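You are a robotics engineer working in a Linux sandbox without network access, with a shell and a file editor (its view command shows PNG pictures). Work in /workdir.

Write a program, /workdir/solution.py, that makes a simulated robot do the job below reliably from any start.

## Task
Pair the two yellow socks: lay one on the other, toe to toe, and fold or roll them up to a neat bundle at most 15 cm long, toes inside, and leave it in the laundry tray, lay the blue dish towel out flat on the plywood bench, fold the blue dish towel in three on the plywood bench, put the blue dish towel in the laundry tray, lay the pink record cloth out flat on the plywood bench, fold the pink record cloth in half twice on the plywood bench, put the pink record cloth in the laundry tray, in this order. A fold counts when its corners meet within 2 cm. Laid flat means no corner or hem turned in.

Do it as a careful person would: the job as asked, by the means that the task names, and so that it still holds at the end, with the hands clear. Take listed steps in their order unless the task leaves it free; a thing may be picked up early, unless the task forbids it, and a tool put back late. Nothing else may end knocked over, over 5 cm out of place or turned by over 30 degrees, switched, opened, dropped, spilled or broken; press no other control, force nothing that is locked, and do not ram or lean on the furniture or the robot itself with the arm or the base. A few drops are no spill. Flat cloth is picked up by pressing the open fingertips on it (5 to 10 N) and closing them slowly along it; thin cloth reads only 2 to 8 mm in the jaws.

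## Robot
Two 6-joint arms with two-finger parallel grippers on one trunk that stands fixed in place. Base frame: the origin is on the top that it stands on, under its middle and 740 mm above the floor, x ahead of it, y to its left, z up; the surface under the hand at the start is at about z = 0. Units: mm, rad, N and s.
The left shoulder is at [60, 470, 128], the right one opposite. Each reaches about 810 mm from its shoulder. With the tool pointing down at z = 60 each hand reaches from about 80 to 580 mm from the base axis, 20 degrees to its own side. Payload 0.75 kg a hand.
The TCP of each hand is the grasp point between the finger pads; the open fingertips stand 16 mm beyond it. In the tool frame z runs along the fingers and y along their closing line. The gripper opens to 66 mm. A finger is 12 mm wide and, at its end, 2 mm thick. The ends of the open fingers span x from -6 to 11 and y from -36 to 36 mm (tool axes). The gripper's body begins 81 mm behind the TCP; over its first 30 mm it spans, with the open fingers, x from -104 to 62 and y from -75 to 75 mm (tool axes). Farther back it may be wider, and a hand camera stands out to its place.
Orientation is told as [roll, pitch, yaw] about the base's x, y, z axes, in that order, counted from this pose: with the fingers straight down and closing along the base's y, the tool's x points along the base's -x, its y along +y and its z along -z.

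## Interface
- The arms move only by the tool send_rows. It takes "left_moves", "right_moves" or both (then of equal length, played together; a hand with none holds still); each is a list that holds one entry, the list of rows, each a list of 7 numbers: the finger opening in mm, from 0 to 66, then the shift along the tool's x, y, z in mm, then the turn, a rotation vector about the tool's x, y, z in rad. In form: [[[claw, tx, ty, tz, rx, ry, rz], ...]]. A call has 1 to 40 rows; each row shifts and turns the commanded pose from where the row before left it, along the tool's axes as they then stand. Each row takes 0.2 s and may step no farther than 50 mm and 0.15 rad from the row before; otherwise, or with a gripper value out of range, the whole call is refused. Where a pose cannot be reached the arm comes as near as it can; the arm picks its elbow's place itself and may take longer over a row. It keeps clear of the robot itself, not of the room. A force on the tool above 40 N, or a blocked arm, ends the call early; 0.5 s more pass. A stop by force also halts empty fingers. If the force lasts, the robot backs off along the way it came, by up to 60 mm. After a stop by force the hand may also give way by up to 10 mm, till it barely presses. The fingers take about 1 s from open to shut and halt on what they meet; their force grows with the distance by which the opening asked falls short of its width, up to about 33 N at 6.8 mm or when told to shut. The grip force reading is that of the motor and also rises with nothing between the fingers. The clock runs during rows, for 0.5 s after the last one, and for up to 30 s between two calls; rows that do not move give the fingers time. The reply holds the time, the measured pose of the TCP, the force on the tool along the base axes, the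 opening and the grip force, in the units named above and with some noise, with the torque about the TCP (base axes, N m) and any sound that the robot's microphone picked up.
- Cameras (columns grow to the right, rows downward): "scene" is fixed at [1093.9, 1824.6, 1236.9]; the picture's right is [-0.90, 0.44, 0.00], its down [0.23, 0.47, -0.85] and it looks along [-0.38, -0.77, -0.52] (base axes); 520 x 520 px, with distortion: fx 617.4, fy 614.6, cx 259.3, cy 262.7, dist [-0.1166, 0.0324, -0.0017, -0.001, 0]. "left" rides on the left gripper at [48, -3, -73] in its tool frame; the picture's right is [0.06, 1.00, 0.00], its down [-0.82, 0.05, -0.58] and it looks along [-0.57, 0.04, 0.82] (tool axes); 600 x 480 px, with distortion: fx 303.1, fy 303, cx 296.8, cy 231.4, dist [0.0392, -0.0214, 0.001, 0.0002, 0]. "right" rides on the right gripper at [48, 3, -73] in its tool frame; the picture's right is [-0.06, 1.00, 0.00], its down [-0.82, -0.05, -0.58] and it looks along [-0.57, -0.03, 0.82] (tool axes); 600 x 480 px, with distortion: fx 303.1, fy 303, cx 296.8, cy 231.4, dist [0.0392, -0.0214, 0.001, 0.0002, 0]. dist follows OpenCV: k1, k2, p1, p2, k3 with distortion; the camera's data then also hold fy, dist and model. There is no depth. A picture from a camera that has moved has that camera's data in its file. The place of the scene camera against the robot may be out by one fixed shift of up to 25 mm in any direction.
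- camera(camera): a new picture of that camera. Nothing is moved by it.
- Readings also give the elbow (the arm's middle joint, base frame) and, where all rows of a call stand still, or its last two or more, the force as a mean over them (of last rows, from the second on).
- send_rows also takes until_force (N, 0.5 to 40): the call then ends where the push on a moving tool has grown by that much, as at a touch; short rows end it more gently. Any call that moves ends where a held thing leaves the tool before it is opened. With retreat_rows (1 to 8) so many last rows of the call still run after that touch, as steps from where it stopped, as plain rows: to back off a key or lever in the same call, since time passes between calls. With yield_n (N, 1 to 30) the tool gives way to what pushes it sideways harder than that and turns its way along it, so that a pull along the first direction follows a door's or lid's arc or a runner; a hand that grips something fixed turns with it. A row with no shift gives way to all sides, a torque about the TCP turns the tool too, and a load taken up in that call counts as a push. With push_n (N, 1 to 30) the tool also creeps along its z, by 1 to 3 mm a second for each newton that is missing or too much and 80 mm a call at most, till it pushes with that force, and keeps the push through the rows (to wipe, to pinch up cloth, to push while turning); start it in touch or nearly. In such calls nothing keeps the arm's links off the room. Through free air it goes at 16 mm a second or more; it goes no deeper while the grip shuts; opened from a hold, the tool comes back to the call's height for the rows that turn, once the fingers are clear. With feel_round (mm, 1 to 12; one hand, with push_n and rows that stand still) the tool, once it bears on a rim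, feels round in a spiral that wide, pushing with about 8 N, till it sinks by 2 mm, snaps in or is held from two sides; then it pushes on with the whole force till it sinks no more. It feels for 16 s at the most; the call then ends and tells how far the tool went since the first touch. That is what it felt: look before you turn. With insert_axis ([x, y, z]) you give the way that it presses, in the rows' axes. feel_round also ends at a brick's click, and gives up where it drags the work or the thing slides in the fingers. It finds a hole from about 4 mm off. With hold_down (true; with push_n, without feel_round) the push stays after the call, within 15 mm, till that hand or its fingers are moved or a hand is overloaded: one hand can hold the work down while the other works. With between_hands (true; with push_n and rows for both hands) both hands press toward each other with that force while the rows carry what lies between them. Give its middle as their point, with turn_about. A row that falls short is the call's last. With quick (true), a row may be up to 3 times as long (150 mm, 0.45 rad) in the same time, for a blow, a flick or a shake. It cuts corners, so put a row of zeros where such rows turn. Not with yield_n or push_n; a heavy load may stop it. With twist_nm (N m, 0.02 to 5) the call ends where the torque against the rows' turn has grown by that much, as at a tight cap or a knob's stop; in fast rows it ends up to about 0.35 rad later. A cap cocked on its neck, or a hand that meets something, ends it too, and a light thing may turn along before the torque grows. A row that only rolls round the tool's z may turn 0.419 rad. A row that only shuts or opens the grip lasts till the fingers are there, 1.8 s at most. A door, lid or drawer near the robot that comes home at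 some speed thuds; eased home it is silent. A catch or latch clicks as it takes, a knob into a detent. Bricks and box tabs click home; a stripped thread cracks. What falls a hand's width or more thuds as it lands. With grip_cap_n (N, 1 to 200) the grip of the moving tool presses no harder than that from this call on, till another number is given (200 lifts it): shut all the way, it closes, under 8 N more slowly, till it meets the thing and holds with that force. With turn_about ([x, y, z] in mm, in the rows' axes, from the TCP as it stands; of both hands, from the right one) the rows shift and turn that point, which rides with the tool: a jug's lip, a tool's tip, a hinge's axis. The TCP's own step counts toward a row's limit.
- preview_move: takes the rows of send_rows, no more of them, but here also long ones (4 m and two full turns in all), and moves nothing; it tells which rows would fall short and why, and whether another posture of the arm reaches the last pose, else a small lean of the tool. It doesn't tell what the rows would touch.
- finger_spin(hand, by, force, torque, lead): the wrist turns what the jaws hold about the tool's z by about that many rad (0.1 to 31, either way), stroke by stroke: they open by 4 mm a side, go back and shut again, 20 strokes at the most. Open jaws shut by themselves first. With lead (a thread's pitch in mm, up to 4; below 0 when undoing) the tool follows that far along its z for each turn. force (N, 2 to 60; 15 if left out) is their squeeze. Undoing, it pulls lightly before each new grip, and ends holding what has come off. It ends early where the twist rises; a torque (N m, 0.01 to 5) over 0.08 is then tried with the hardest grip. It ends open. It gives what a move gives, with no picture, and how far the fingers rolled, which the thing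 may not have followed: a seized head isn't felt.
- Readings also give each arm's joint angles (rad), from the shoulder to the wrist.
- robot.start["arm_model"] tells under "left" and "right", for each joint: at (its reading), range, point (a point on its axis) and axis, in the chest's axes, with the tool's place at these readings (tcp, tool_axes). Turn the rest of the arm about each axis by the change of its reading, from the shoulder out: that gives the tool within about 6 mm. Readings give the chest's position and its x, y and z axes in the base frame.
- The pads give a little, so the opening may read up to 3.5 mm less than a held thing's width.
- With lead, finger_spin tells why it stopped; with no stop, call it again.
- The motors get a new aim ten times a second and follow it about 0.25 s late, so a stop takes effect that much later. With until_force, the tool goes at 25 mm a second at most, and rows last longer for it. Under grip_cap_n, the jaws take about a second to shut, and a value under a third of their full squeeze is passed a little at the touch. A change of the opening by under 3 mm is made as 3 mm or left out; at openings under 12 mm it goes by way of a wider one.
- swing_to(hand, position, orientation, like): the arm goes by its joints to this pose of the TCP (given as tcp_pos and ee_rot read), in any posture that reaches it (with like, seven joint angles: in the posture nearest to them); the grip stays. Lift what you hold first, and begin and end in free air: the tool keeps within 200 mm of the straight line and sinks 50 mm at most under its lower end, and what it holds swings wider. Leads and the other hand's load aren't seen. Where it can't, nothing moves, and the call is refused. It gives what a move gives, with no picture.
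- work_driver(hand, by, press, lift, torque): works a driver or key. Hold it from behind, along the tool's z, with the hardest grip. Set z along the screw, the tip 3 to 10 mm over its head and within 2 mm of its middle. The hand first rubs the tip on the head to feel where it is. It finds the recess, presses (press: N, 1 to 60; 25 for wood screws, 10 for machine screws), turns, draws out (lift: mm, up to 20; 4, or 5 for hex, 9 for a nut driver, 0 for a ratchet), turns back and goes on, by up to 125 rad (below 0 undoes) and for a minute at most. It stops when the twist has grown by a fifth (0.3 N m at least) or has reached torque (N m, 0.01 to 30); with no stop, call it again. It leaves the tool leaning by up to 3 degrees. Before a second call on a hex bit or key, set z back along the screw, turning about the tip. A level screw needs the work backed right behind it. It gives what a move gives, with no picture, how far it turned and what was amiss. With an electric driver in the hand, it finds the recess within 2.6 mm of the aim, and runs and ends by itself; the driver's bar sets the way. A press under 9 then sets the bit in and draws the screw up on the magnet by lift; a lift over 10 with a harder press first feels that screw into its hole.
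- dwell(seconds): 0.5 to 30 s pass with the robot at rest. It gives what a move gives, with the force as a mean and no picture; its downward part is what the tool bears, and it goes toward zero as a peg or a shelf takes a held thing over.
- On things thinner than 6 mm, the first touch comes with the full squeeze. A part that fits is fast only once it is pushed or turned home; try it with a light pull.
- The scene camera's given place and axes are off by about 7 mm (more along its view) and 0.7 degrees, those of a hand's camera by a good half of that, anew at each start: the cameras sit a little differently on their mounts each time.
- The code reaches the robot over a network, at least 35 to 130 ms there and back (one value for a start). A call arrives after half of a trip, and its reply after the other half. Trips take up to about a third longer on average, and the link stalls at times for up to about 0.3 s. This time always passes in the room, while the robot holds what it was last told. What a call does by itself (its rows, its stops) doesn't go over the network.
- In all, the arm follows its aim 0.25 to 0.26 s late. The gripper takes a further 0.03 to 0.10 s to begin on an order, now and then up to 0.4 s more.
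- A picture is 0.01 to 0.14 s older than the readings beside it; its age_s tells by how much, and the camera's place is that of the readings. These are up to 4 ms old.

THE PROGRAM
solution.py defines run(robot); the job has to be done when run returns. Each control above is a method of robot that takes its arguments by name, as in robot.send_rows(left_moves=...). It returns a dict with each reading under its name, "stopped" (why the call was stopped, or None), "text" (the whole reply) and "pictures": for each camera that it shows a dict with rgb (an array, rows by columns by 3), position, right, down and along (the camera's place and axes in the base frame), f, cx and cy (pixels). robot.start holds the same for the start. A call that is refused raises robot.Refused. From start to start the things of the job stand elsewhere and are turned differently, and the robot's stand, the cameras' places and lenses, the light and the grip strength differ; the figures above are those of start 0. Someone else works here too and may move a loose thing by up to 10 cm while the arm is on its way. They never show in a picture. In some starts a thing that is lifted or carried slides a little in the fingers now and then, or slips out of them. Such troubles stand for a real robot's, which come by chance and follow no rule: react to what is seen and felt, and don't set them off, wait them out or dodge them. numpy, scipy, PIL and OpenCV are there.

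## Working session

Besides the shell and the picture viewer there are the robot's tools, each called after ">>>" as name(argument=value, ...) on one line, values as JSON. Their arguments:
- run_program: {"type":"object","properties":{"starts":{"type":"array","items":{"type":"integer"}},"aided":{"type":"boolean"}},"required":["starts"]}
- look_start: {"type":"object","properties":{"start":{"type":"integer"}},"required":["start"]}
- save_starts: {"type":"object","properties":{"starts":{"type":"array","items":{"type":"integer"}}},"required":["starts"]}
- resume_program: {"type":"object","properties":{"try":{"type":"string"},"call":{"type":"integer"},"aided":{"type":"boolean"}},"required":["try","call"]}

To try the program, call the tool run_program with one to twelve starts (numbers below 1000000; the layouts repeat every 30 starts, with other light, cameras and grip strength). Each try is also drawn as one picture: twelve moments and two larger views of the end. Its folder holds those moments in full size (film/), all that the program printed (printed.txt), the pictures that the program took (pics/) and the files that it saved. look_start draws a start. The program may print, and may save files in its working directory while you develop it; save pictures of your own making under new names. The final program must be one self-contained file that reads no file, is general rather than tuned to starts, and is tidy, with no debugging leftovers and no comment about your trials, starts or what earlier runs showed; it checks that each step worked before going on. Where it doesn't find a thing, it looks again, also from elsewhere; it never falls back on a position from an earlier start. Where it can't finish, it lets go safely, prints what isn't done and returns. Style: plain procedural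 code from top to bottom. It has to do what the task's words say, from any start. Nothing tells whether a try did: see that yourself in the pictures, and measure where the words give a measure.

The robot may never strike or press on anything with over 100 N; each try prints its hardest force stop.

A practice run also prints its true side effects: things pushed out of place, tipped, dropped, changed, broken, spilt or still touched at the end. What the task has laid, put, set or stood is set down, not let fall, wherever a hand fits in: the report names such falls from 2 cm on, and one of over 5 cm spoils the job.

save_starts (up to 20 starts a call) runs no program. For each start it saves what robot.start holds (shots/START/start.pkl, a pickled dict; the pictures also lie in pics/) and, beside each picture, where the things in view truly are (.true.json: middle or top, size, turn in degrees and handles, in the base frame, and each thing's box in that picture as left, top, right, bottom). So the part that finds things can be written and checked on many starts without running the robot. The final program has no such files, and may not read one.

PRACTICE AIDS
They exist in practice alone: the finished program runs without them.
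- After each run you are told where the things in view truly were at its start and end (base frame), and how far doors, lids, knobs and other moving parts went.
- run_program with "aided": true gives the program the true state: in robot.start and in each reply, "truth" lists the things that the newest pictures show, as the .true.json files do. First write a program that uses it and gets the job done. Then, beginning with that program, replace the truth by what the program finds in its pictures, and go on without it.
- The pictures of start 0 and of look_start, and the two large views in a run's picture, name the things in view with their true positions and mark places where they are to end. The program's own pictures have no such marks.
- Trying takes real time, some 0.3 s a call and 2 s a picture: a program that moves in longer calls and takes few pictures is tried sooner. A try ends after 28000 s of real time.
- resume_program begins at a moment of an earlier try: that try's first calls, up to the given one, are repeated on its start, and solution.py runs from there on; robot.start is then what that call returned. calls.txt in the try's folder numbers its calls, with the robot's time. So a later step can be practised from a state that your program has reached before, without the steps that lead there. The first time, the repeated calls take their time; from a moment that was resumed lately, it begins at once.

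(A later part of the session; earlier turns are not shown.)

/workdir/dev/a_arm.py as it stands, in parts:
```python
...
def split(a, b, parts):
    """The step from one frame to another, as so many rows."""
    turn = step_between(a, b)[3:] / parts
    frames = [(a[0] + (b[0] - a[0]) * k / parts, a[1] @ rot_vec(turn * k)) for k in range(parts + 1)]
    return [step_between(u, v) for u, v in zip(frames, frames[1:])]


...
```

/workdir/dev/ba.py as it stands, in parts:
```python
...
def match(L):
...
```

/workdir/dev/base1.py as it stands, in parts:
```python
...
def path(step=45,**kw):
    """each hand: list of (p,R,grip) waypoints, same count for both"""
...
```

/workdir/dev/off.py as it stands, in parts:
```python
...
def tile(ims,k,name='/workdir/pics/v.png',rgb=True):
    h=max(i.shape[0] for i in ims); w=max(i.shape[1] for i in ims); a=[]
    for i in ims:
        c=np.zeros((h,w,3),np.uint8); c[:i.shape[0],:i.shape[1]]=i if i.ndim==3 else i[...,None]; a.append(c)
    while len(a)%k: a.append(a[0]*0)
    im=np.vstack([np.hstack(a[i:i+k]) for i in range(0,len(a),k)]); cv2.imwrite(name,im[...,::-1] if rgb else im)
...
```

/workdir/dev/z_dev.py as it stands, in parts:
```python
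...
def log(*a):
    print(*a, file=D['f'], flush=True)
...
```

```bash
cd /workdir/dev; cat pk.py; ls ../runs/026_start{66,74,67,83,61,65,72}/p0*.png | tr '\n' ' ' | sed 's/..\/runs\///g'; grep -B8 -A3 "RES scooped" ../runs/026_start66/log.txt | cut -c1-220
```

```text
import sys,glob; sys.path.insert(0,'/workdir/dev')
from off import *
fs=sorted(glob.glob(f'/workdir/runs/{sys.argv[1]}/p[0-9]*.png')); k=int(sys.argv[2])
if len(sys.argv)>3: fs=eval('fs['+sys.argv[3]+']')
s=min(1,1900/330/k)
tile([cv2.resize(cv2.imread(f),None,fx=s,fy=s,interpolation=cv2.INTER_AREA) for f in fs],k,rgb=False)
026_start61/p001.png 026_start61/p002.png 026_start61/p003.png 026_start61/p004.png 026_start65/p001.png 026_start65/p002.png 026_start66/p001.png 026_start66/p002.png 026_start66/p003.png 026_start66/p004.png 026_start67/p001.png 026_start67/p002.png 026_start67/p003.png 026_start67/p004.png 026_start67/p005.png 026_start67/p006.png 026_start67/p007.png 026_start67/p008.png 026_start67/p009.png 026_start67/p010.png 026_start72/p001.png 026_start72/p002.png 026_start72/p003.png 026_start72/p004.png 026_start72/p005.png 026_start72/p006.png 026_start74/p001.png 026_start74/p002.png 026_start74/p003.png 026_start74/p004.png 026_start83/p001.png 026_start83/p002.png 026_start83/p003.png 026_start83/p004.png 026_start83/p005.png 026_start83/p006.png 026_start83/p007.png 026_start83/p008.png     drift left [2. 2.] 0.98
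[204] rows=1 t=273.3 real=1281  | l [514. 127.  62.] [ 0.03  0.07 -0.07] lag[ 10.  12. -13.] Fz=-0.4 op=57.6/0.0
[205] rows=1 t=274.1 real=1282  | l [513. 123.  35.] [ 0.03  0.09 -0.1 ] lag[ 8.  8. -1.] Fz=1.2 op=57.6/0.2
[206] rows=3 t=275.3 real=1287  | l [503. 116.   6.] [ 0.02  0.09 -0.11] lag[9. 9. 3.] Fz=5.9 op=57.6/0.0
[207] rows=2 t=276.3 real=1289  | l [503. 116.   6.] [ 0.03  0.1  -0.11] lag[9. 9. 7.] Fz=10.7 op=57.9/0.9
[208] rows=17 t=285.1 real=1337  | l [509.  86.  27.] [ 0.03  0.09 -0.61] lag[  5.  12. -12.] Fz=-4.1 op=2.2/32.7
RES pinch 58 7 6.0 {'left': 'err=[-2.  1.] z=6 F=10.7 -> 2.2/32.7 lean=[0.09 0.  ] roll=0.000'}
[209] cam left
RES scooped view 41 t 285.1 [[576, 110, 1], [585, -138, 1], [447, -141, 8], [459, 114, 27]] open 0.32 top 37.0 size None
[210] rows=18 t=289.5 real=1366  | l [375. 492.  36.] [-0.05 -0.04 -0.62] lag[-6.  2.  0.] Fz=0.6 op=2.2/32.8
[211] rows=2 t=290.5 real=1372  | l [382. 504.  20.] [-0.06 -0.04 -0.61] lag[-7. -0.  1.] Fz=0.7 op=2.2/33.3
RES down {'left': array([-1., -2.,  3.])}
```

```bash
cd /workdir/dev; python3 - <<'E'
import sys; sys.path.insert(0,'.')
from off import *
R='/workdir/runs/026_start'
fs=['66/p001','66/p003','66/p004','74/p003','74/p004','83/p005','83/p006','83/p007','67/p003','67/p005','67/p007','67/p008','67/p009','67/p010','61/p001','61/p002','65/p001','65/p002','67/p001','67/p002','72/p001','72/p002','72/p003','72/p005']
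ims=[]
for f in fs:
    im=cv2.imread(R+f+'.png'); cv2.putText(im,f,(3,262),0,0.5,(0,255,0),1); ims.append(im)
tile(ims,6,rgb=False)
E
grep -B1 "RES pinch" ../runs/026_start67/log.txt | grep -o "rows=[0-9]* t=[0-9.]*\|RES pinch [0-9.]* [0-9]* [0-9.]*" | paste - - | head -3; python3 - <<'E'
import re
for s in (67,66):
    L=open(f'/workdir/runs/026_start{s}/log.txt').read().split('\n'); t=0;prev=0
    for i,l in enumerate(L):
        m=re.match(r'\[\d+\] rows=(\d+) t=(\S+)',l)
        if m: prev,t,n=t,float(m.group(2)),m.group(1)
        if l.startswith('RES pinch'): print(s,l[10:22],n,round(t-prev,1),end=' | ')
E
```

```text
rows=12 t=24.3	RES pinch 60 7 0.0
rows=12 t=52.5	RES pinch 58 7 0.0
rows=12 t=77.9	RES pinch 58 7 0.0
67 60 7 0.0 {'r 12 3.0 | 67 58 7 0.0 {'l 12 3.0 | 67 58 7 0.0 {'l 12 3.0 | 67 58 7 0.0 {'l 12 3.0 | 67 64 7 4.0 {'l 15 3.6 | 67 64 7 4.0 {'r 16 3.8 | 67 66.0 7 15.0  18 5.0 | 67 58 7 0.0 {'r 12 3.0 | 67 52 7 0.0 {'l 12 3.0 | 67 52 7 0.0 {'l 12 3.1 | 67 52 7 0.0 {'l 13 3.2 | 67 52 7 0.0 {'l 12 3.0 | 67 58 7 8.0 {'l 16 4.1 | 67 58 7 0.0 {'r 12 2.9 | 67 52 7 0.0 {'l 13 3.2 | 66 60 7 0.0 {'r 12 3.0 | 66 60 7 0 {'lef 12 5.0 | 66 60 7 0 {'lef 12 4.0 | 66 58 7 0.0 {'r 13 3.3 | 66 52 7 0.0 {'l 12 3.0 | 66 52 7 0.0 {'l 12 3.0 | 66 52 7 0.0 {'l 12 3.0 | 66 52 10 0.0 {' 13 3.2 | 66 52 7 0.0 {'l 12 3.0 | 66 40 7 0.0 {'l 13 3.2 | 66 58 7 6.0 {'l 17 8.8 | 66 58 7 0.0 {'r 12 3.0 | 66 58 7 0.0 {'r 12 3.1 | 66 58 7 0.0 {'r 13 3.3 | 
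```

View /workdir/pics/v.png

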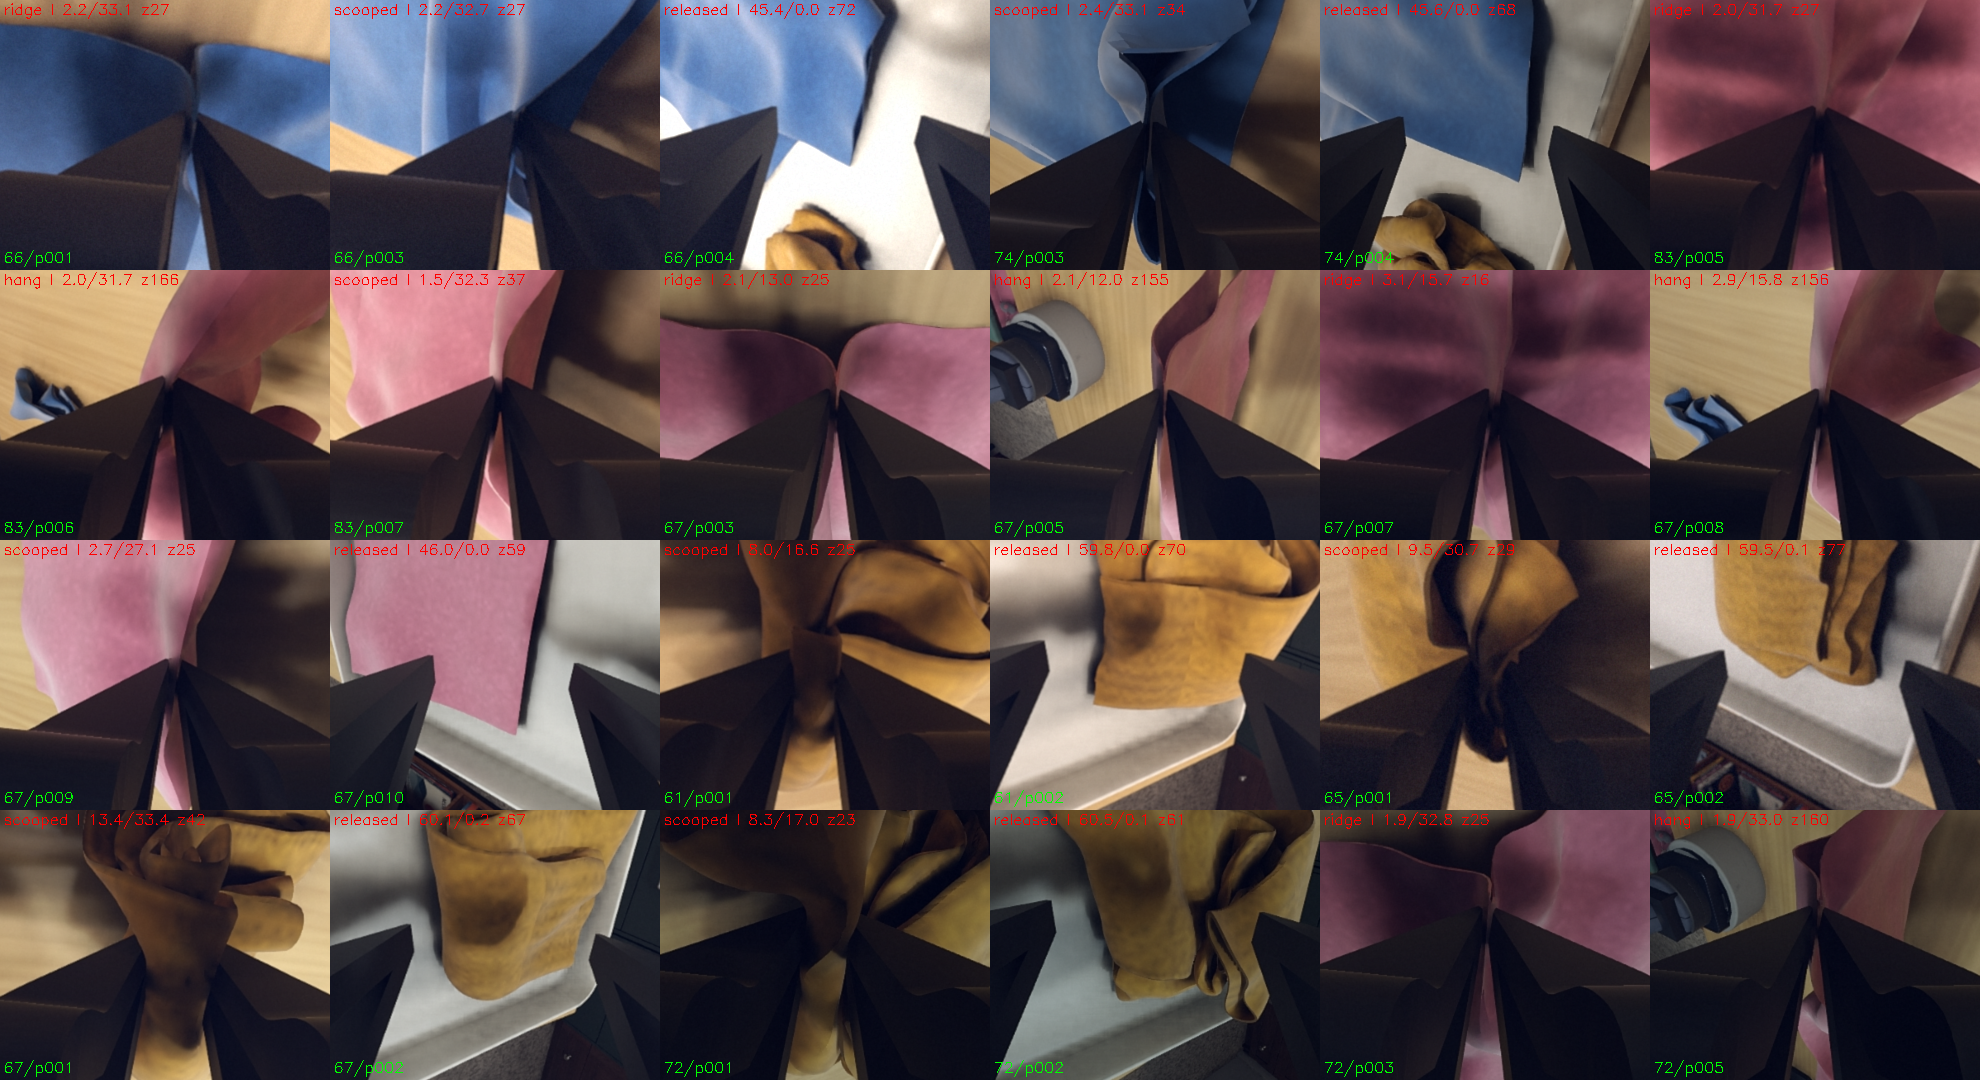

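```bash
cd /workdir/runs; grep -m1 -B9 -A8 "RES travel" 026_start62/log.txt | cut -c1-420; echo; for s in 67 71 72 80 83 84 66 74 61; do echo "== $s"; grep -B4 "RES fold" 026_start$s/log.txt | grep -E "rows=[23] |RES pinch" | sed 's/lag[^F]*//g; s/real=[0-9]*//' | cut -c1-260; done
```

```text
[192] cam right
[193] rows=5 t=262.6 real=1176  stops so far: 1, the hardest at 46 N | l [469. 130. 299.] [-0.69  0.26 -0.23] lag[-2.  5. -1.] Fz=-5.8 op=65.6/0.1 | r [ 271. -443.  260.] [ 0.31 -0.01  0.01] lag[ 0. -3. -0.] Fz=1.0 op=66.0/0.1
[194] cam left
RES flatten 7 share 0.55 view 39 t 262.6 [[558, -306, 12], [382, -262, 4], [603, 75, 1], [363, 38, 17]] open 0.55 top 28.0 size None
RES hold 3.9 ({'left': (array([582.18,  43.77]), array([ 0.12, -0.99])), 'right': (array([382.41,  13.02]), array([ 0.12, -0.99]))}, 1.4180827752870169)
[195] rows=7 t=264.6 real=1181 stopped in row 7 (left hand): the arm was blocked (arm near the other arm); the commanded pose is now the measured one left hand out of reach, approached as far as the arm can: row 6 (row 6: the arm would meet the other arm; short by 25.0 mm and 0.279 rad) right hand out of reach, approached as far as the arm can: row 6 (row 6: the arm would meet the other arm; short by 57.0 mm and 0.03
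[196] rows=3 t=265.6 real=1182  left hand out of reach, approached as far as the arm can: row 2 (row 2: the arm would meet the other arm; short by 23.0 mm and 0.297 rad) right hand out of reach, approached as far as the arm can: row 2 (row 2: the arm would meet the other arm; short by 54.0 mm and 0.035 rad) stops so far: 2, the hardest at 46 N | l [497.  60. 150.] [-2.74  0.69  0.07] lag[17. 29. 41.] Fz=2.7 op=65.6/0
[197] rows=19 t=269.6 real=1190  left hand out of reach, approached as far as the arm can: row 17 (row 17: the arm would meet the other arm; short by 17.0 mm and 0.087 rad) right hand out of reach, approached as far as the arm can: row 17 (row 17: the arm would meet the other arm; short by 12.0 mm and 0.0 rad) stops so far: 2, the hardest at 46 N | l [431.  81. 128.] [-2.58  0.61  0.06] lag[-48.  50.  19.] Fz=-1.0 op
[198] rows=19 t=273.6 real=1198 stopped in row 18 (left hand): the arm was blocked (arm near the other arm); the commanded pose is now the measured one left hand out of reach, approached as far as the arm can: row 18 (row 18: the arm would meet the other arm; short by 50.0 mm and 0.297 rad) right hand out of reach, approached as far as the arm can: row 18 (row 18: the arm would meet the other arm; short by 49.0 mm an
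RES travel failed {'left': array([481.57,  31.14, 110.53,  -3.02,   0.74,   0.09]), 'right': array([345.92,   8.44, 145.42,   0.12,   0.25,   0.03])}
[199] cam left
[200] cam right
    drift left [ 2. -4.] 0.98
    drift right [-2.  2.] 0.98
[201] rows=3 t=275.0 real=1206  left hand out of reach, approached as far as the arm can: row 3 (row 3: the arm would meet the other arm; short by 26.0 mm and 0.105 rad) right hand out of reach, approached as far as the arm can: row 3 (row 3: the arm would meet the other arm; short by 51.0 mm and 0.017 rad) stops so far: 3, the hardest at 46 N | l [552.  84.  75.] [-2.9   0.7   0.09] lag[-28.  19.  16.] Fz=0.1 op=52.
[202] rows=3 t=276.2 real=1207  stops so far: 3, the hardest at 46 N | l [554.  84. 117.] [-2.91  0.69  0.11] lag[  2.  -5. -18.] Fz=-2.9 op=49.2/0.1 | r [357.   2. 153.] [0.14 0.22 0.04] lag[-0. -0. -0.] Fz=-2.9 op=51.6/0.0
[203] rows=5 t=277.9 real=1211  stops so far: 3, the hardest at 46 N | l [372. 188. 334.] [-1.58  0.08 -0.16] lag[ 1. -7. -6.] Fz=-2.6 op=66.0/0.0 | r [ 375. -234.  327.] [1.56 0.07 0.16] lag[  4.   2. -12.] Fz=-3.0 op=65.8/0.0
[204] cam left

== 67
[229] rows=3 t=285.7   | l [319. 125.   2.] [-1.54  0.02 -0.18] Fz=12.6 op=51.7/0.2 | r [324. -99.   4.] [1.6  0.   0.18] Fz=15.5 op=51.9/1.1
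RES pinch 52 7 0.0 {'left': 'err=[0. 2.] z=2 F=12.6 -> 2.1/13.0 lean=[ 0.   -0.18] roll=0.000', 'right': 'err=[-0. -0.] z=4 F=15.5 -> 1.9/32.6 lean=[-0.    0.18] roll=0.000'}
[251] rows=3 t=310.8   | l [364.   4.   0.] [0.01 0.01 0.  ] Fz=10.7 op=52.1/0.3
RES pinch 52 7 0.0 {'left': 'err=[-0.  2.] z=0 F=10.7 -> 3.1/15.7 lean=[0. 0.] roll=0.000'}
== 71
[113] rows=3 t=148.7   | l [383. 105.   4.] [-1.56  0.01 -0.19] Fz=5.3 op=39.5/0.1 | r [ 383. -115.    2.] [1.57 0.01 0.2 ] Fz=4.8 op=39.9/0.1
[114] rows=2 t=149.8   | l [384. 104.   4.] [-1.56  0.01 -0.2 ] Fz=11.6 op=39.5/0.0 | r [ 384. -115.    2.] [1.57 0.01 0.2 ] Fz=9.4 op=40.2/0.7
RES pinch 40 7 0.0 {'left': 'err=[-0.  1.] z=4 F=11.6 -> 1.8/30.2 lean=[ 0.   -0.19] roll=0.000', 'right': 'err=[-0. -2.] z=2 F=9.4 -> 1.8/30.0 lean=[-0.    0.19] roll=0.000'}
[137] rows=3 t=177.1   | l [367.   1.   5.] [ 0.03  0.01 -0.01] Fz=10.1 op=39.5/0.1
RES pinch 40 7 0.0 {'left': 'err=[2. 3.] z=5 F=10.1 -> 1.8/29.6 lean=[0. 0.] roll=0.000'}
== 72
[290] rows=3 t=353.7   | r [308. -87.   6.] [1.57 0.05 0.18] Fz=10.8 op=52.5/0.2
RES pinch 52 10 0.0 {'right': 'err=[-1. -1.] z=6 F=10.8 -> 1.9/27.1 lean=[0.04 0.18] roll=0.000'}
== 80
[121] rows=3 t=158.4   | l [315. 129.  -0.] [-1.55  0.02 -0.18] Fz=10.4 op=39.6/0.3 | r [307. -94.   5.] [1.6  0.   0.19] Fz=2.3 op=39.6/0.1
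[122] rows=2 t=159.4   | l [315. 129.  -0.] [-1.55  0.02 -0.18] Fz=11.7 op=39.6/0.2 | r [308. -93.   4.] [1.6 0.  0.2] Fz=8.4 op=39.6/0.3
RES pinch 40 7 0.0 {'left': 'err=[1. 1.] z=-0 F=11.7 -> 1.9/26.5 lean=[ 0.   -0.18] roll=0.000', 'right': 'err=[-2.  0.] z=4 F=8.4 -> 1.9/10.3 lean=[-0.    0.18] roll=0.000'}
== 83
[205] rows=3 t=288.0   | l [310. 114.   8.] [-1.43  0.03 -0.19] Fz=7.6 op=52.0/0.1 | r [ 338. -106.    2.] [ 1.69 -0.01  0.18] Fz=6.6 op=51.5/0.0
[206] rows=2 t=289.0   | l [310. 114.   8.] [-1.43  0.03 -0.19] Fz=9.6 op=52.0/0.1 | r [ 339. -105.    2.] [ 1.69 -0.    0.19] Fz=13.3 op=51.7/0.5
RES pinch 52 7 0.0 {'left': 'err=[-1.  1.] z=8 F=9.6 -> 2.4/4.5 lean=[ 0.02 -0.18] roll=0.000', 'right': 'err=[-0. -2.] z=2 F=13.3 -> 1.9/32.0 lean=[-0.02  0.18] roll=0.000'}
[229] rows=3 t=315.0   | l [367.   5.   8.] [ 0.02  0.01 -0.  ] Fz=10.2 op=51.7/0.1
RES pinch 52 7 0.0 {'left': 'err=[1. 3.] z=8 F=10.2 -> 2.0/31.7 lean=[0. 0.] roll=0.000'}
== 84
[178] rows=3 t=233.6   | l [312. 154.   4.] [-1.63  0.   -0.18] Fz=12.5 op=51.8/0.1 | r [316. -83.   4.] [1.5  0.03 0.18] Fz=13.3 op=51.8/0.3
RES pinch 52 7 0.0 {'left': 'err=[1. 3.] z=4 F=12.5 -> 2.2/9.5 lean=[-0.01 -0.18] roll=0.000', 'right': 'err=[ 3. -3.] z=4 F=13.3 -> 2.2/8.3 lean=[0.01 0.18] roll=0.000'}
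[200] rows=3 t=257.3   | l [368.   3.   4.] [-0.01  0.01  0.  ] Fz=9.6 op=51.2/0.1
RES pinch 52 7 0.0 {'left': 'err=[2. 2.] z=4 F=9.6 -> 2.0/5.8 lean=[0. 0.] roll=0.000'}
== 66
[179] rows=3 t=243.7   | l [301.  89.   5.] [-1.47  0.03 -0.18] Fz=8.9 op=40.0/0.1 | r [ 322. -146.    1.] [ 1.64 -0.02  0.18] Fz=7.3 op=40.0/0.1
RES pinch 40 7 0.0 {'left': 'err=[4. 1.] z=5 F=8.9 -> 2.2/33.1 lean=[ 0.02 -0.18] roll=0.000', 'right': 'err=[ 1. -3.] z=1 F=7.3 -> 2.2/32.7 lean=[-0.04  0.18] roll=0.020'}
== 74
[196] rows=2 t=266.4   | l [295. 137.   8.] [-1.56  0.03 -0.2 ] Fz=3.2 op=51.7/0.1 | r [ 303. -110.    4.] [1.59 0.01 0.19] Fz=13.3 op=52.0/0.3
[197] rows=2 t=267.4   | l [295. 137.   6.] [-1.56  0.03 -0.21] Fz=8.4 op=51.7/0.0 | r [ 302. -110.    4.] [1.59 0.01 0.19] Fz=13.9 op=52.0/0.6
RES pinch 52 7 0.0 {'left': 'err=[-1.  3.] z=6 F=8.4 -> 2.2/14.0 lean=[ 0.   -0.18] roll=0.000', 'right': 'err=[-0. -0.] z=4 F=13.9 -> 2.9/4.1 lean=[-0.    0.18] roll=0.000'}
== 61
[311] rows=3 t=395.4   | l [293. 136.   2.] [-1.52  0.03 -0.19] Fz=13.2 op=39.7/0.3 | r [296. -87.   6.] [ 1.61 -0.    0.19] Fz=11.6 op=39.9/0.7
RES pinch 40 7 0.0 {'left': 'err=[2. 2.] z=2 F=13.2 -> 2.1/27.3 lean=[ 0.01 -0.18] roll=0.000', 'right': 'err=[ 1. -2.] z=6 F=11.6 -> 2.1/26.1 lean=[-0.01  0.18] roll=0.000'}
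```

```bash
cd /workdir/dev; python3 mos.py blue 0.62 box=60,-420,700,330 026_start62:15,19,23,28,32,35,39,54,57 026_start77:13,17,20,25,28,33,36,39,42 026_start74:13,16,21,24 026_start71:32,35,40,43,47 026_start80:26,29,34,38,42,45
```

```text
(no output)
```

View /workdir/pics/v.png

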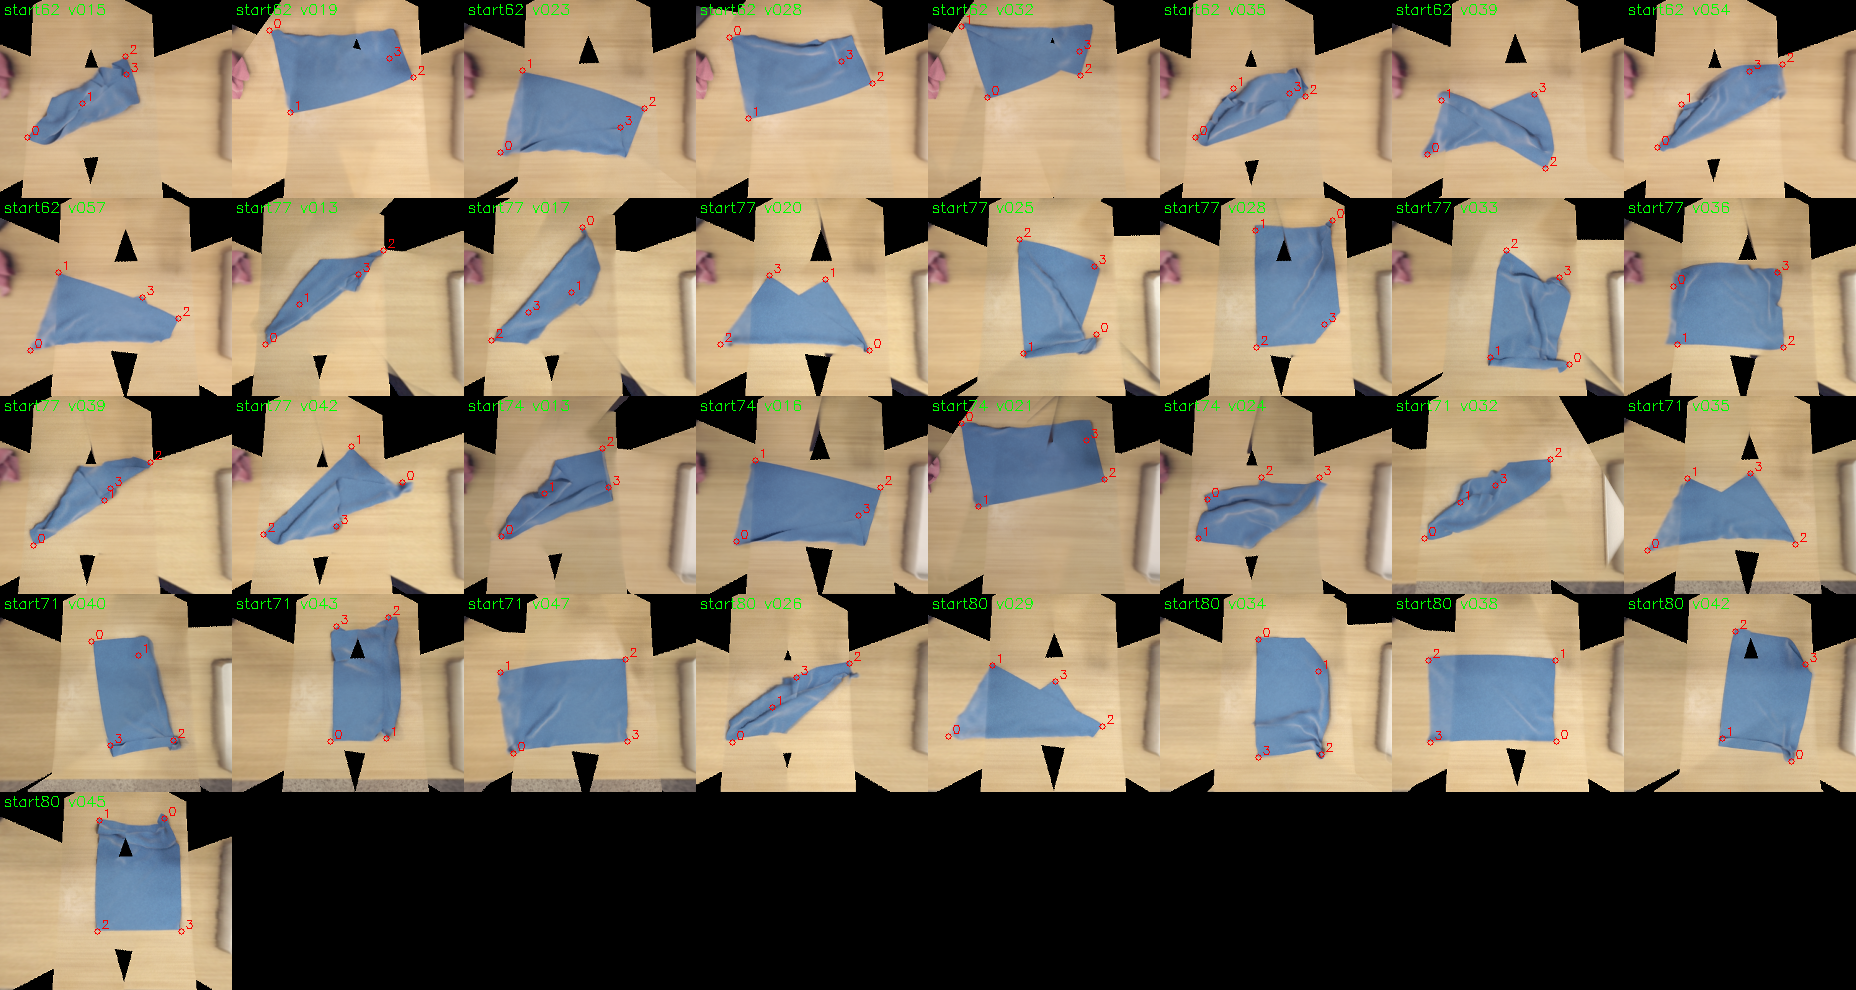

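```bash
cd /workdir/dev; wc -l *.py; cat a_arm.py
```

```text
   254 a_arm.py
   139 b_cam.py
   196 b_cam2.py
    94 ba.py
    37 base0.py
    98 base1.py
    16 build.py
   479 c_hand.py
    68 cal2.py
   214 d_see.py
    51 dry.py
   247 e_cloth.py
   239 f_sock.py
    15 fl.py
    23 g_run.py
    11 mont.py
    25 mos.py
    27 off.py
   157 old_c_hand.py
   839 old_x4_solution.py
    26 ov.py
     9 ov2.py
     6 pk.py
    28 r1.py
    24 r2.py
    20 r3.py
    17 seq.py
    23 t1.py
    10 t10.py
    20 t11.py
    22 t12.py
    12 t13.py
    19 t14.py
    12 t15.py
    17 t16.py
    15 t17.py
    16 t18.py
    16 t19.py
    18 t2.py
    11 t20.py
    41 t21.py
    13 t3.py
    18 t4.py
    33 t5.py
    12 t6.py
    15 t7.py
    16 t8.py
    18 t9.py
    23 tips.py
    22 views.py
    29 x1.py
     2 x10.py
    39 x2.py
   104 x3.py
   151 x4.py
    19 x5.py
    18 x6.py
    15 x7.py
     8 x8.py
    26 x9.py
    49 x_common.py
    32 z_dev.py
  4273 total
from itertools import permutations, product

import numpy as np
import cv2
from scipy import ndimage
from scipy.spatial.transform import Rotation

# ---------------------------------------------------------------- the arms

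HANDS = ('left', 'right')
SIDE = {'left': 1.0, 'right': -1.0}
UPPER_ARM, ELBOW_BEND, FOREARM, HAND = 305.94, 0.1974, 300.0, 199.7
DOWN = np.diag([-1.0, 1.0, -1.0])
TIP = np.array([3.0, 0.0, 16.0])
OPEN = 66.0

S = {}


class GiveUp(Exception):
    """A step cannot be finished."""


def vec(*values):
    return np.array(values, float)


def norm(v):
    return float(np.linalg.norm(v))


def unit(v):
    return np.asarray(v, float) / (norm(v) + 1e-9)


def heading(angle):
    return vec(np.cos(angle), np.sin(angle))


def angle_of(v):
    return float(np.arctan2(v[1], v[0]))


def across(v):
    return vec(-v[1], v[0])


def cross(a, b):
    return a[..., 0] * b[..., 1] - a[..., 1] * b[..., 0]


def wrap(angle):
    return (angle + np.pi) % (2 * np.pi) - np.pi


def turned(v, angle):
    return rot_z(angle)[:2, :2] @ v


def rot_z(a):
    c, s = np.cos(a), np.sin(a)
    return np.array([[c, -s, 0], [s, c, 0], [0, 0, 1.0]])


def rot_y(a):
    c, s = np.cos(a), np.sin(a)
    return np.array([[c, 0, s], [0, 1.0, 0], [-s, 0, c]])


def rot_vec(v):
    return cv2.Rodrigues(np.asarray(v, float))[0]


def forward(hand, q):
    """Place and axes of the TCP for six joint angles."""
    turn = rot_z(q[0])
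    fore = turn @ rot_y(q[1] + q[2])
    axes = fore @ rot_z(q[3]) @ rot_y(q[4]) @ rot_z(q[5])
    upper = (turn @ rot_y(q[1] + ELBOW_BEND))[:, 2]
    return S['shoulder'][hand] + UPPER_ARM * upper + FOREARM * fore[:, 2] + HAND * axes[:, 2], axes


def inverse(hand, tcp, axes):
    """Joint angles for a TCP pose, or None where the wrist is out of reach."""
    w = tcp - HAND * axes[:, 2] - S['shoulder'][hand]
    d = norm(w)
    if not 100 < d < UPPER_ARM + FOREARM - 2:
        return None
    turn, slope = np.arctan2(w[1], w[0]), np.arctan2(np.hypot(w[0], w[1]), w[2])
    lift = slope - np.arccos((UPPER_ARM ** 2 + d * d - FOREARM ** 2) / (2 * UPPER_ARM * d)) - ELBOW_BEND
    fore = slope + np.arccos((FOREARM ** 2 + d * d - UPPER_ARM ** 2) / (2 * FOREARM * d))
    m = (rot_z(turn) @ rot_y(fore)).T @ axes
    return vec(turn, lift, fore - lift, np.arctan2(m[1, 2], m[0, 2]),
               np.arccos(np.clip(m[2, 2], -1, 1)), np.arctan2(m[2, 1], -m[2, 0]))


def joint_readings(hand):
    q = np.array(S['last'][hand + '_joint angles'], float)[[0, 1, 3, 4, 5, 6]]
    q[[0, 3, 5]] *= -SIDE[hand]
    return q


def read_pose(hand):
    last = S['last']
    return vec(*last[hand + '_tcp_pos']), Rotation.from_euler('xyz', last[hand + '_ee_rot']).as_matrix() @ DOWN


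# A pose is [x, y, z, yaw, lean x, lean y]: where the fingertips are, which way the hand's camera
# faces, and how far (rad) the fingers tilt from straight down toward +x and +y.

def pose(xy, z, yaw, lean=(0, 0)):
    return vec(xy[0], xy[1], z, yaw, lean[0], lean[1])


def raised(p, z):
    return pose(p, z, p[3], p[4:])


def shifted(p, by):
    return pose(p[:2] + by, p[2], p[3], p[4:])


def frame_of(p):
    axes = rot_vec([p[5], -p[4], 0]) @ rot_z(p[3]) @ DOWN
    return p[:3] - axes @ TIP, axes


def backed(p, by):
    """A pose drawn back along the fingers."""
    return p - np.r_[by * frame_of(p)[1][:, 2], 0, 0, 0]


def pose_of(hand, tcp, axes):
    z = axes[:, 2]
    lean = unit(z[:2]) * np.arccos(np.clip(-z[2], -1, 1))
    level = rot_vec([lean[1], -lean[0], 0]).T @ axes
    tip = tcp + axes @ TIP
    out = bearing(hand, tip)
    return pose(tip, tip[2], out + wrap(angle_of(-level[:, 0]) - out), lean)


def bearing(hand, xy):
    """The direction from a hand's shoulder to a place."""
    return angle_of(np.asarray(xy[:2]) - S['shoulder'][hand][:2])


def distance(hand, xy):
    return norm(np.asarray(xy[:2]) - S['shoulder'][hand][:2])


def motor_angles(hand, p):
    """What the motors must read for the fingertips to be truly at a pose; None if they cannot."""
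    q = inverse(hand, *frame_of(p))
    if q is None:
        return None
    q = q - S['error'][hand][:6]
    fits = -1.7 < q[1] < 1.2 and 0.45 < q[2] < 3.0 and abs(q[3]) < 1.6 and 0.15 < q[4] < 2.16 and abs(q[5]) < 3.02
    return q if fits else None


def within_reach(hand, p, way, most=1.5):
    """The pose with as little further lean along `way` as brings it in reach, or None."""
    for extra in np.arange(0, most, 0.03):
        trial = p + np.r_[0, 0, 0, 0, way * extra]
        if motor_angles(hand, trial) is not None:
            return trial
    return None


def where(hand):
    """The true pose of the fingertips, from the motors and the calibration."""
    return pose_of(hand, *forward(hand, joint_readings(hand) + S['error'][hand][:6]))


def motor_frame(hand, p):
    """What the TCP must read for the fingertips to be at a pose, leaning more or turning less if need be; else None."""
    out = bearing(hand, p)
    for way in (1, -1):
        for limit in (2.9, 2.6, 2.3):
            near = within_reach(hand, pose(p, p[2], out + np.clip(p[3] - out, -limit, limit), p[4:]), way * heading(out))
            if near is not None:
                return forward(hand, motor_angles(hand, near))
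    return None


def step_between(a, b):
    return np.r_[a[1].T @ (b[0] - a[0]), cv2.Rodrigues(a[1].T @ b[1])[0].ravel()]


def split(a, b, parts):
    """The step from one frame to another, as so many rows."""
    turn = step_between(a, b)[3:] / parts
    frames = [(a[0] + (b[0] - a[0]) * k / parts, a[1] @ rot_vec(turn * k)) for k in range(parts + 1)]
    return [step_between(u, v) for u, v in zip(frames, frames[1:])]


def move(*legs, **options):
    """Plays legs one after the other; returns False if they are out of reach or the robot stopped on the way.

    A leg is a dict: under a hand's name its next pose, 'grip' the openings by hand,
    'speed' in mm/s and 'rows' the least number of rows.
    """
    hands = [h for h in HANDS if any(h in leg or h in leg.get('grip', {}) for leg in legs)]
    if any(leg.get('speed', 0) > 245 for leg in legs):
        options['quick'] = True
    longest, widest = (148, 0.44) if 'quick' in options else (49, 0.147)
    rows = {h: [] for h in hands}
    aim, sent, grip = dict(S['aim']), dict(S['sent']), dict(S['grip'])
    for leg in legs:
        goal = {h: leg.get(h, aim[h]) for h in hands}
        opening = {h: leg.get('grip', {}).get(h, grip[h]) for h in hands}
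        way = max(norm(goal[h][:3] - aim[h][:3]) for h in hands)
        turn = max(norm(goal[h][3:] - aim[h][3:]) for h in hands)
        count = int(max(leg.get('rows', 1), np.ceil(way / (0.2 * leg.get('speed', 230))), np.ceil(1.1 * turn / widest)))
        for share in np.arange(1, count + 1) / count:
            frame = {h: motor_frame(h, aim[h] + share * (goal[h] - aim[h])) if h in leg else sent[h] for h in hands}
            if None in frame.values():
                log('RES unreachable', aim, goal)  #DEV
                return False
            steps = [step_between(sent[h], frame[h]) for h in hands]
            parts = 1 + int(max(max(norm(s[:3]) / longest, norm(s[3:]) / widest) for s in steps))
            for h in hands:
                width = grip[h] + share * (opening[h] - grip[h])
                rows[h] += [np.round(np.r_[width, s], 6).tolist() for s in split(sent[h], frame[h], parts)]
                sent[h] = frame[h]
        aim.update(goal)
        grip.update(opening)
    for first in range(0, len(rows[hands[0]]), 40):
        S['last'] = S['robot'].send_rows(**{h + '_moves': [rows[h][first:first + 40]] for h in hands}, **options)
        trace_move(hands, sent, len(rows[hands[0]]))  #DEV
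        if S['last']['stopped'] or 'out of reach' in S['last']['text']:
            for h in hands:
                take_stock(h, 0 in (S['grip'][h], grip[h]))
            return False
    S['aim'], S['sent'], S['grip'] = aim, sent, grip
    return True


def take_stock(hand, told_to_shut=False):
    """Starts the bookkeeping of commands anew from the readings."""
    S['aim'][hand], S['sent'][hand] = where(hand), read_pose(hand)
    opening = S['last'][hand + '_opening']
    S['grip'][hand] = 0.0 if told_to_shut and opening < 24 else float(np.clip(opening, 0.1, OPEN))


def begin(robot):
    S.clear()
    S.update(robot=robot, last=robot.start, aim={}, sent={}, grip={}, doubted=False,
             floor=dict.fromkeys(HANDS, 2.0), roll=dict.fromkeys(HANDS, 0.0), error={h: np.zeros(12) for h in HANDS})
    chest = vec(*robot.start['chest position'])
    S['shoulder'] = {h: chest + robot.start['arm_model'][h]['point'][1] for h in HANDS}
    for hand in HANDS:
        take_stock(hand)
```

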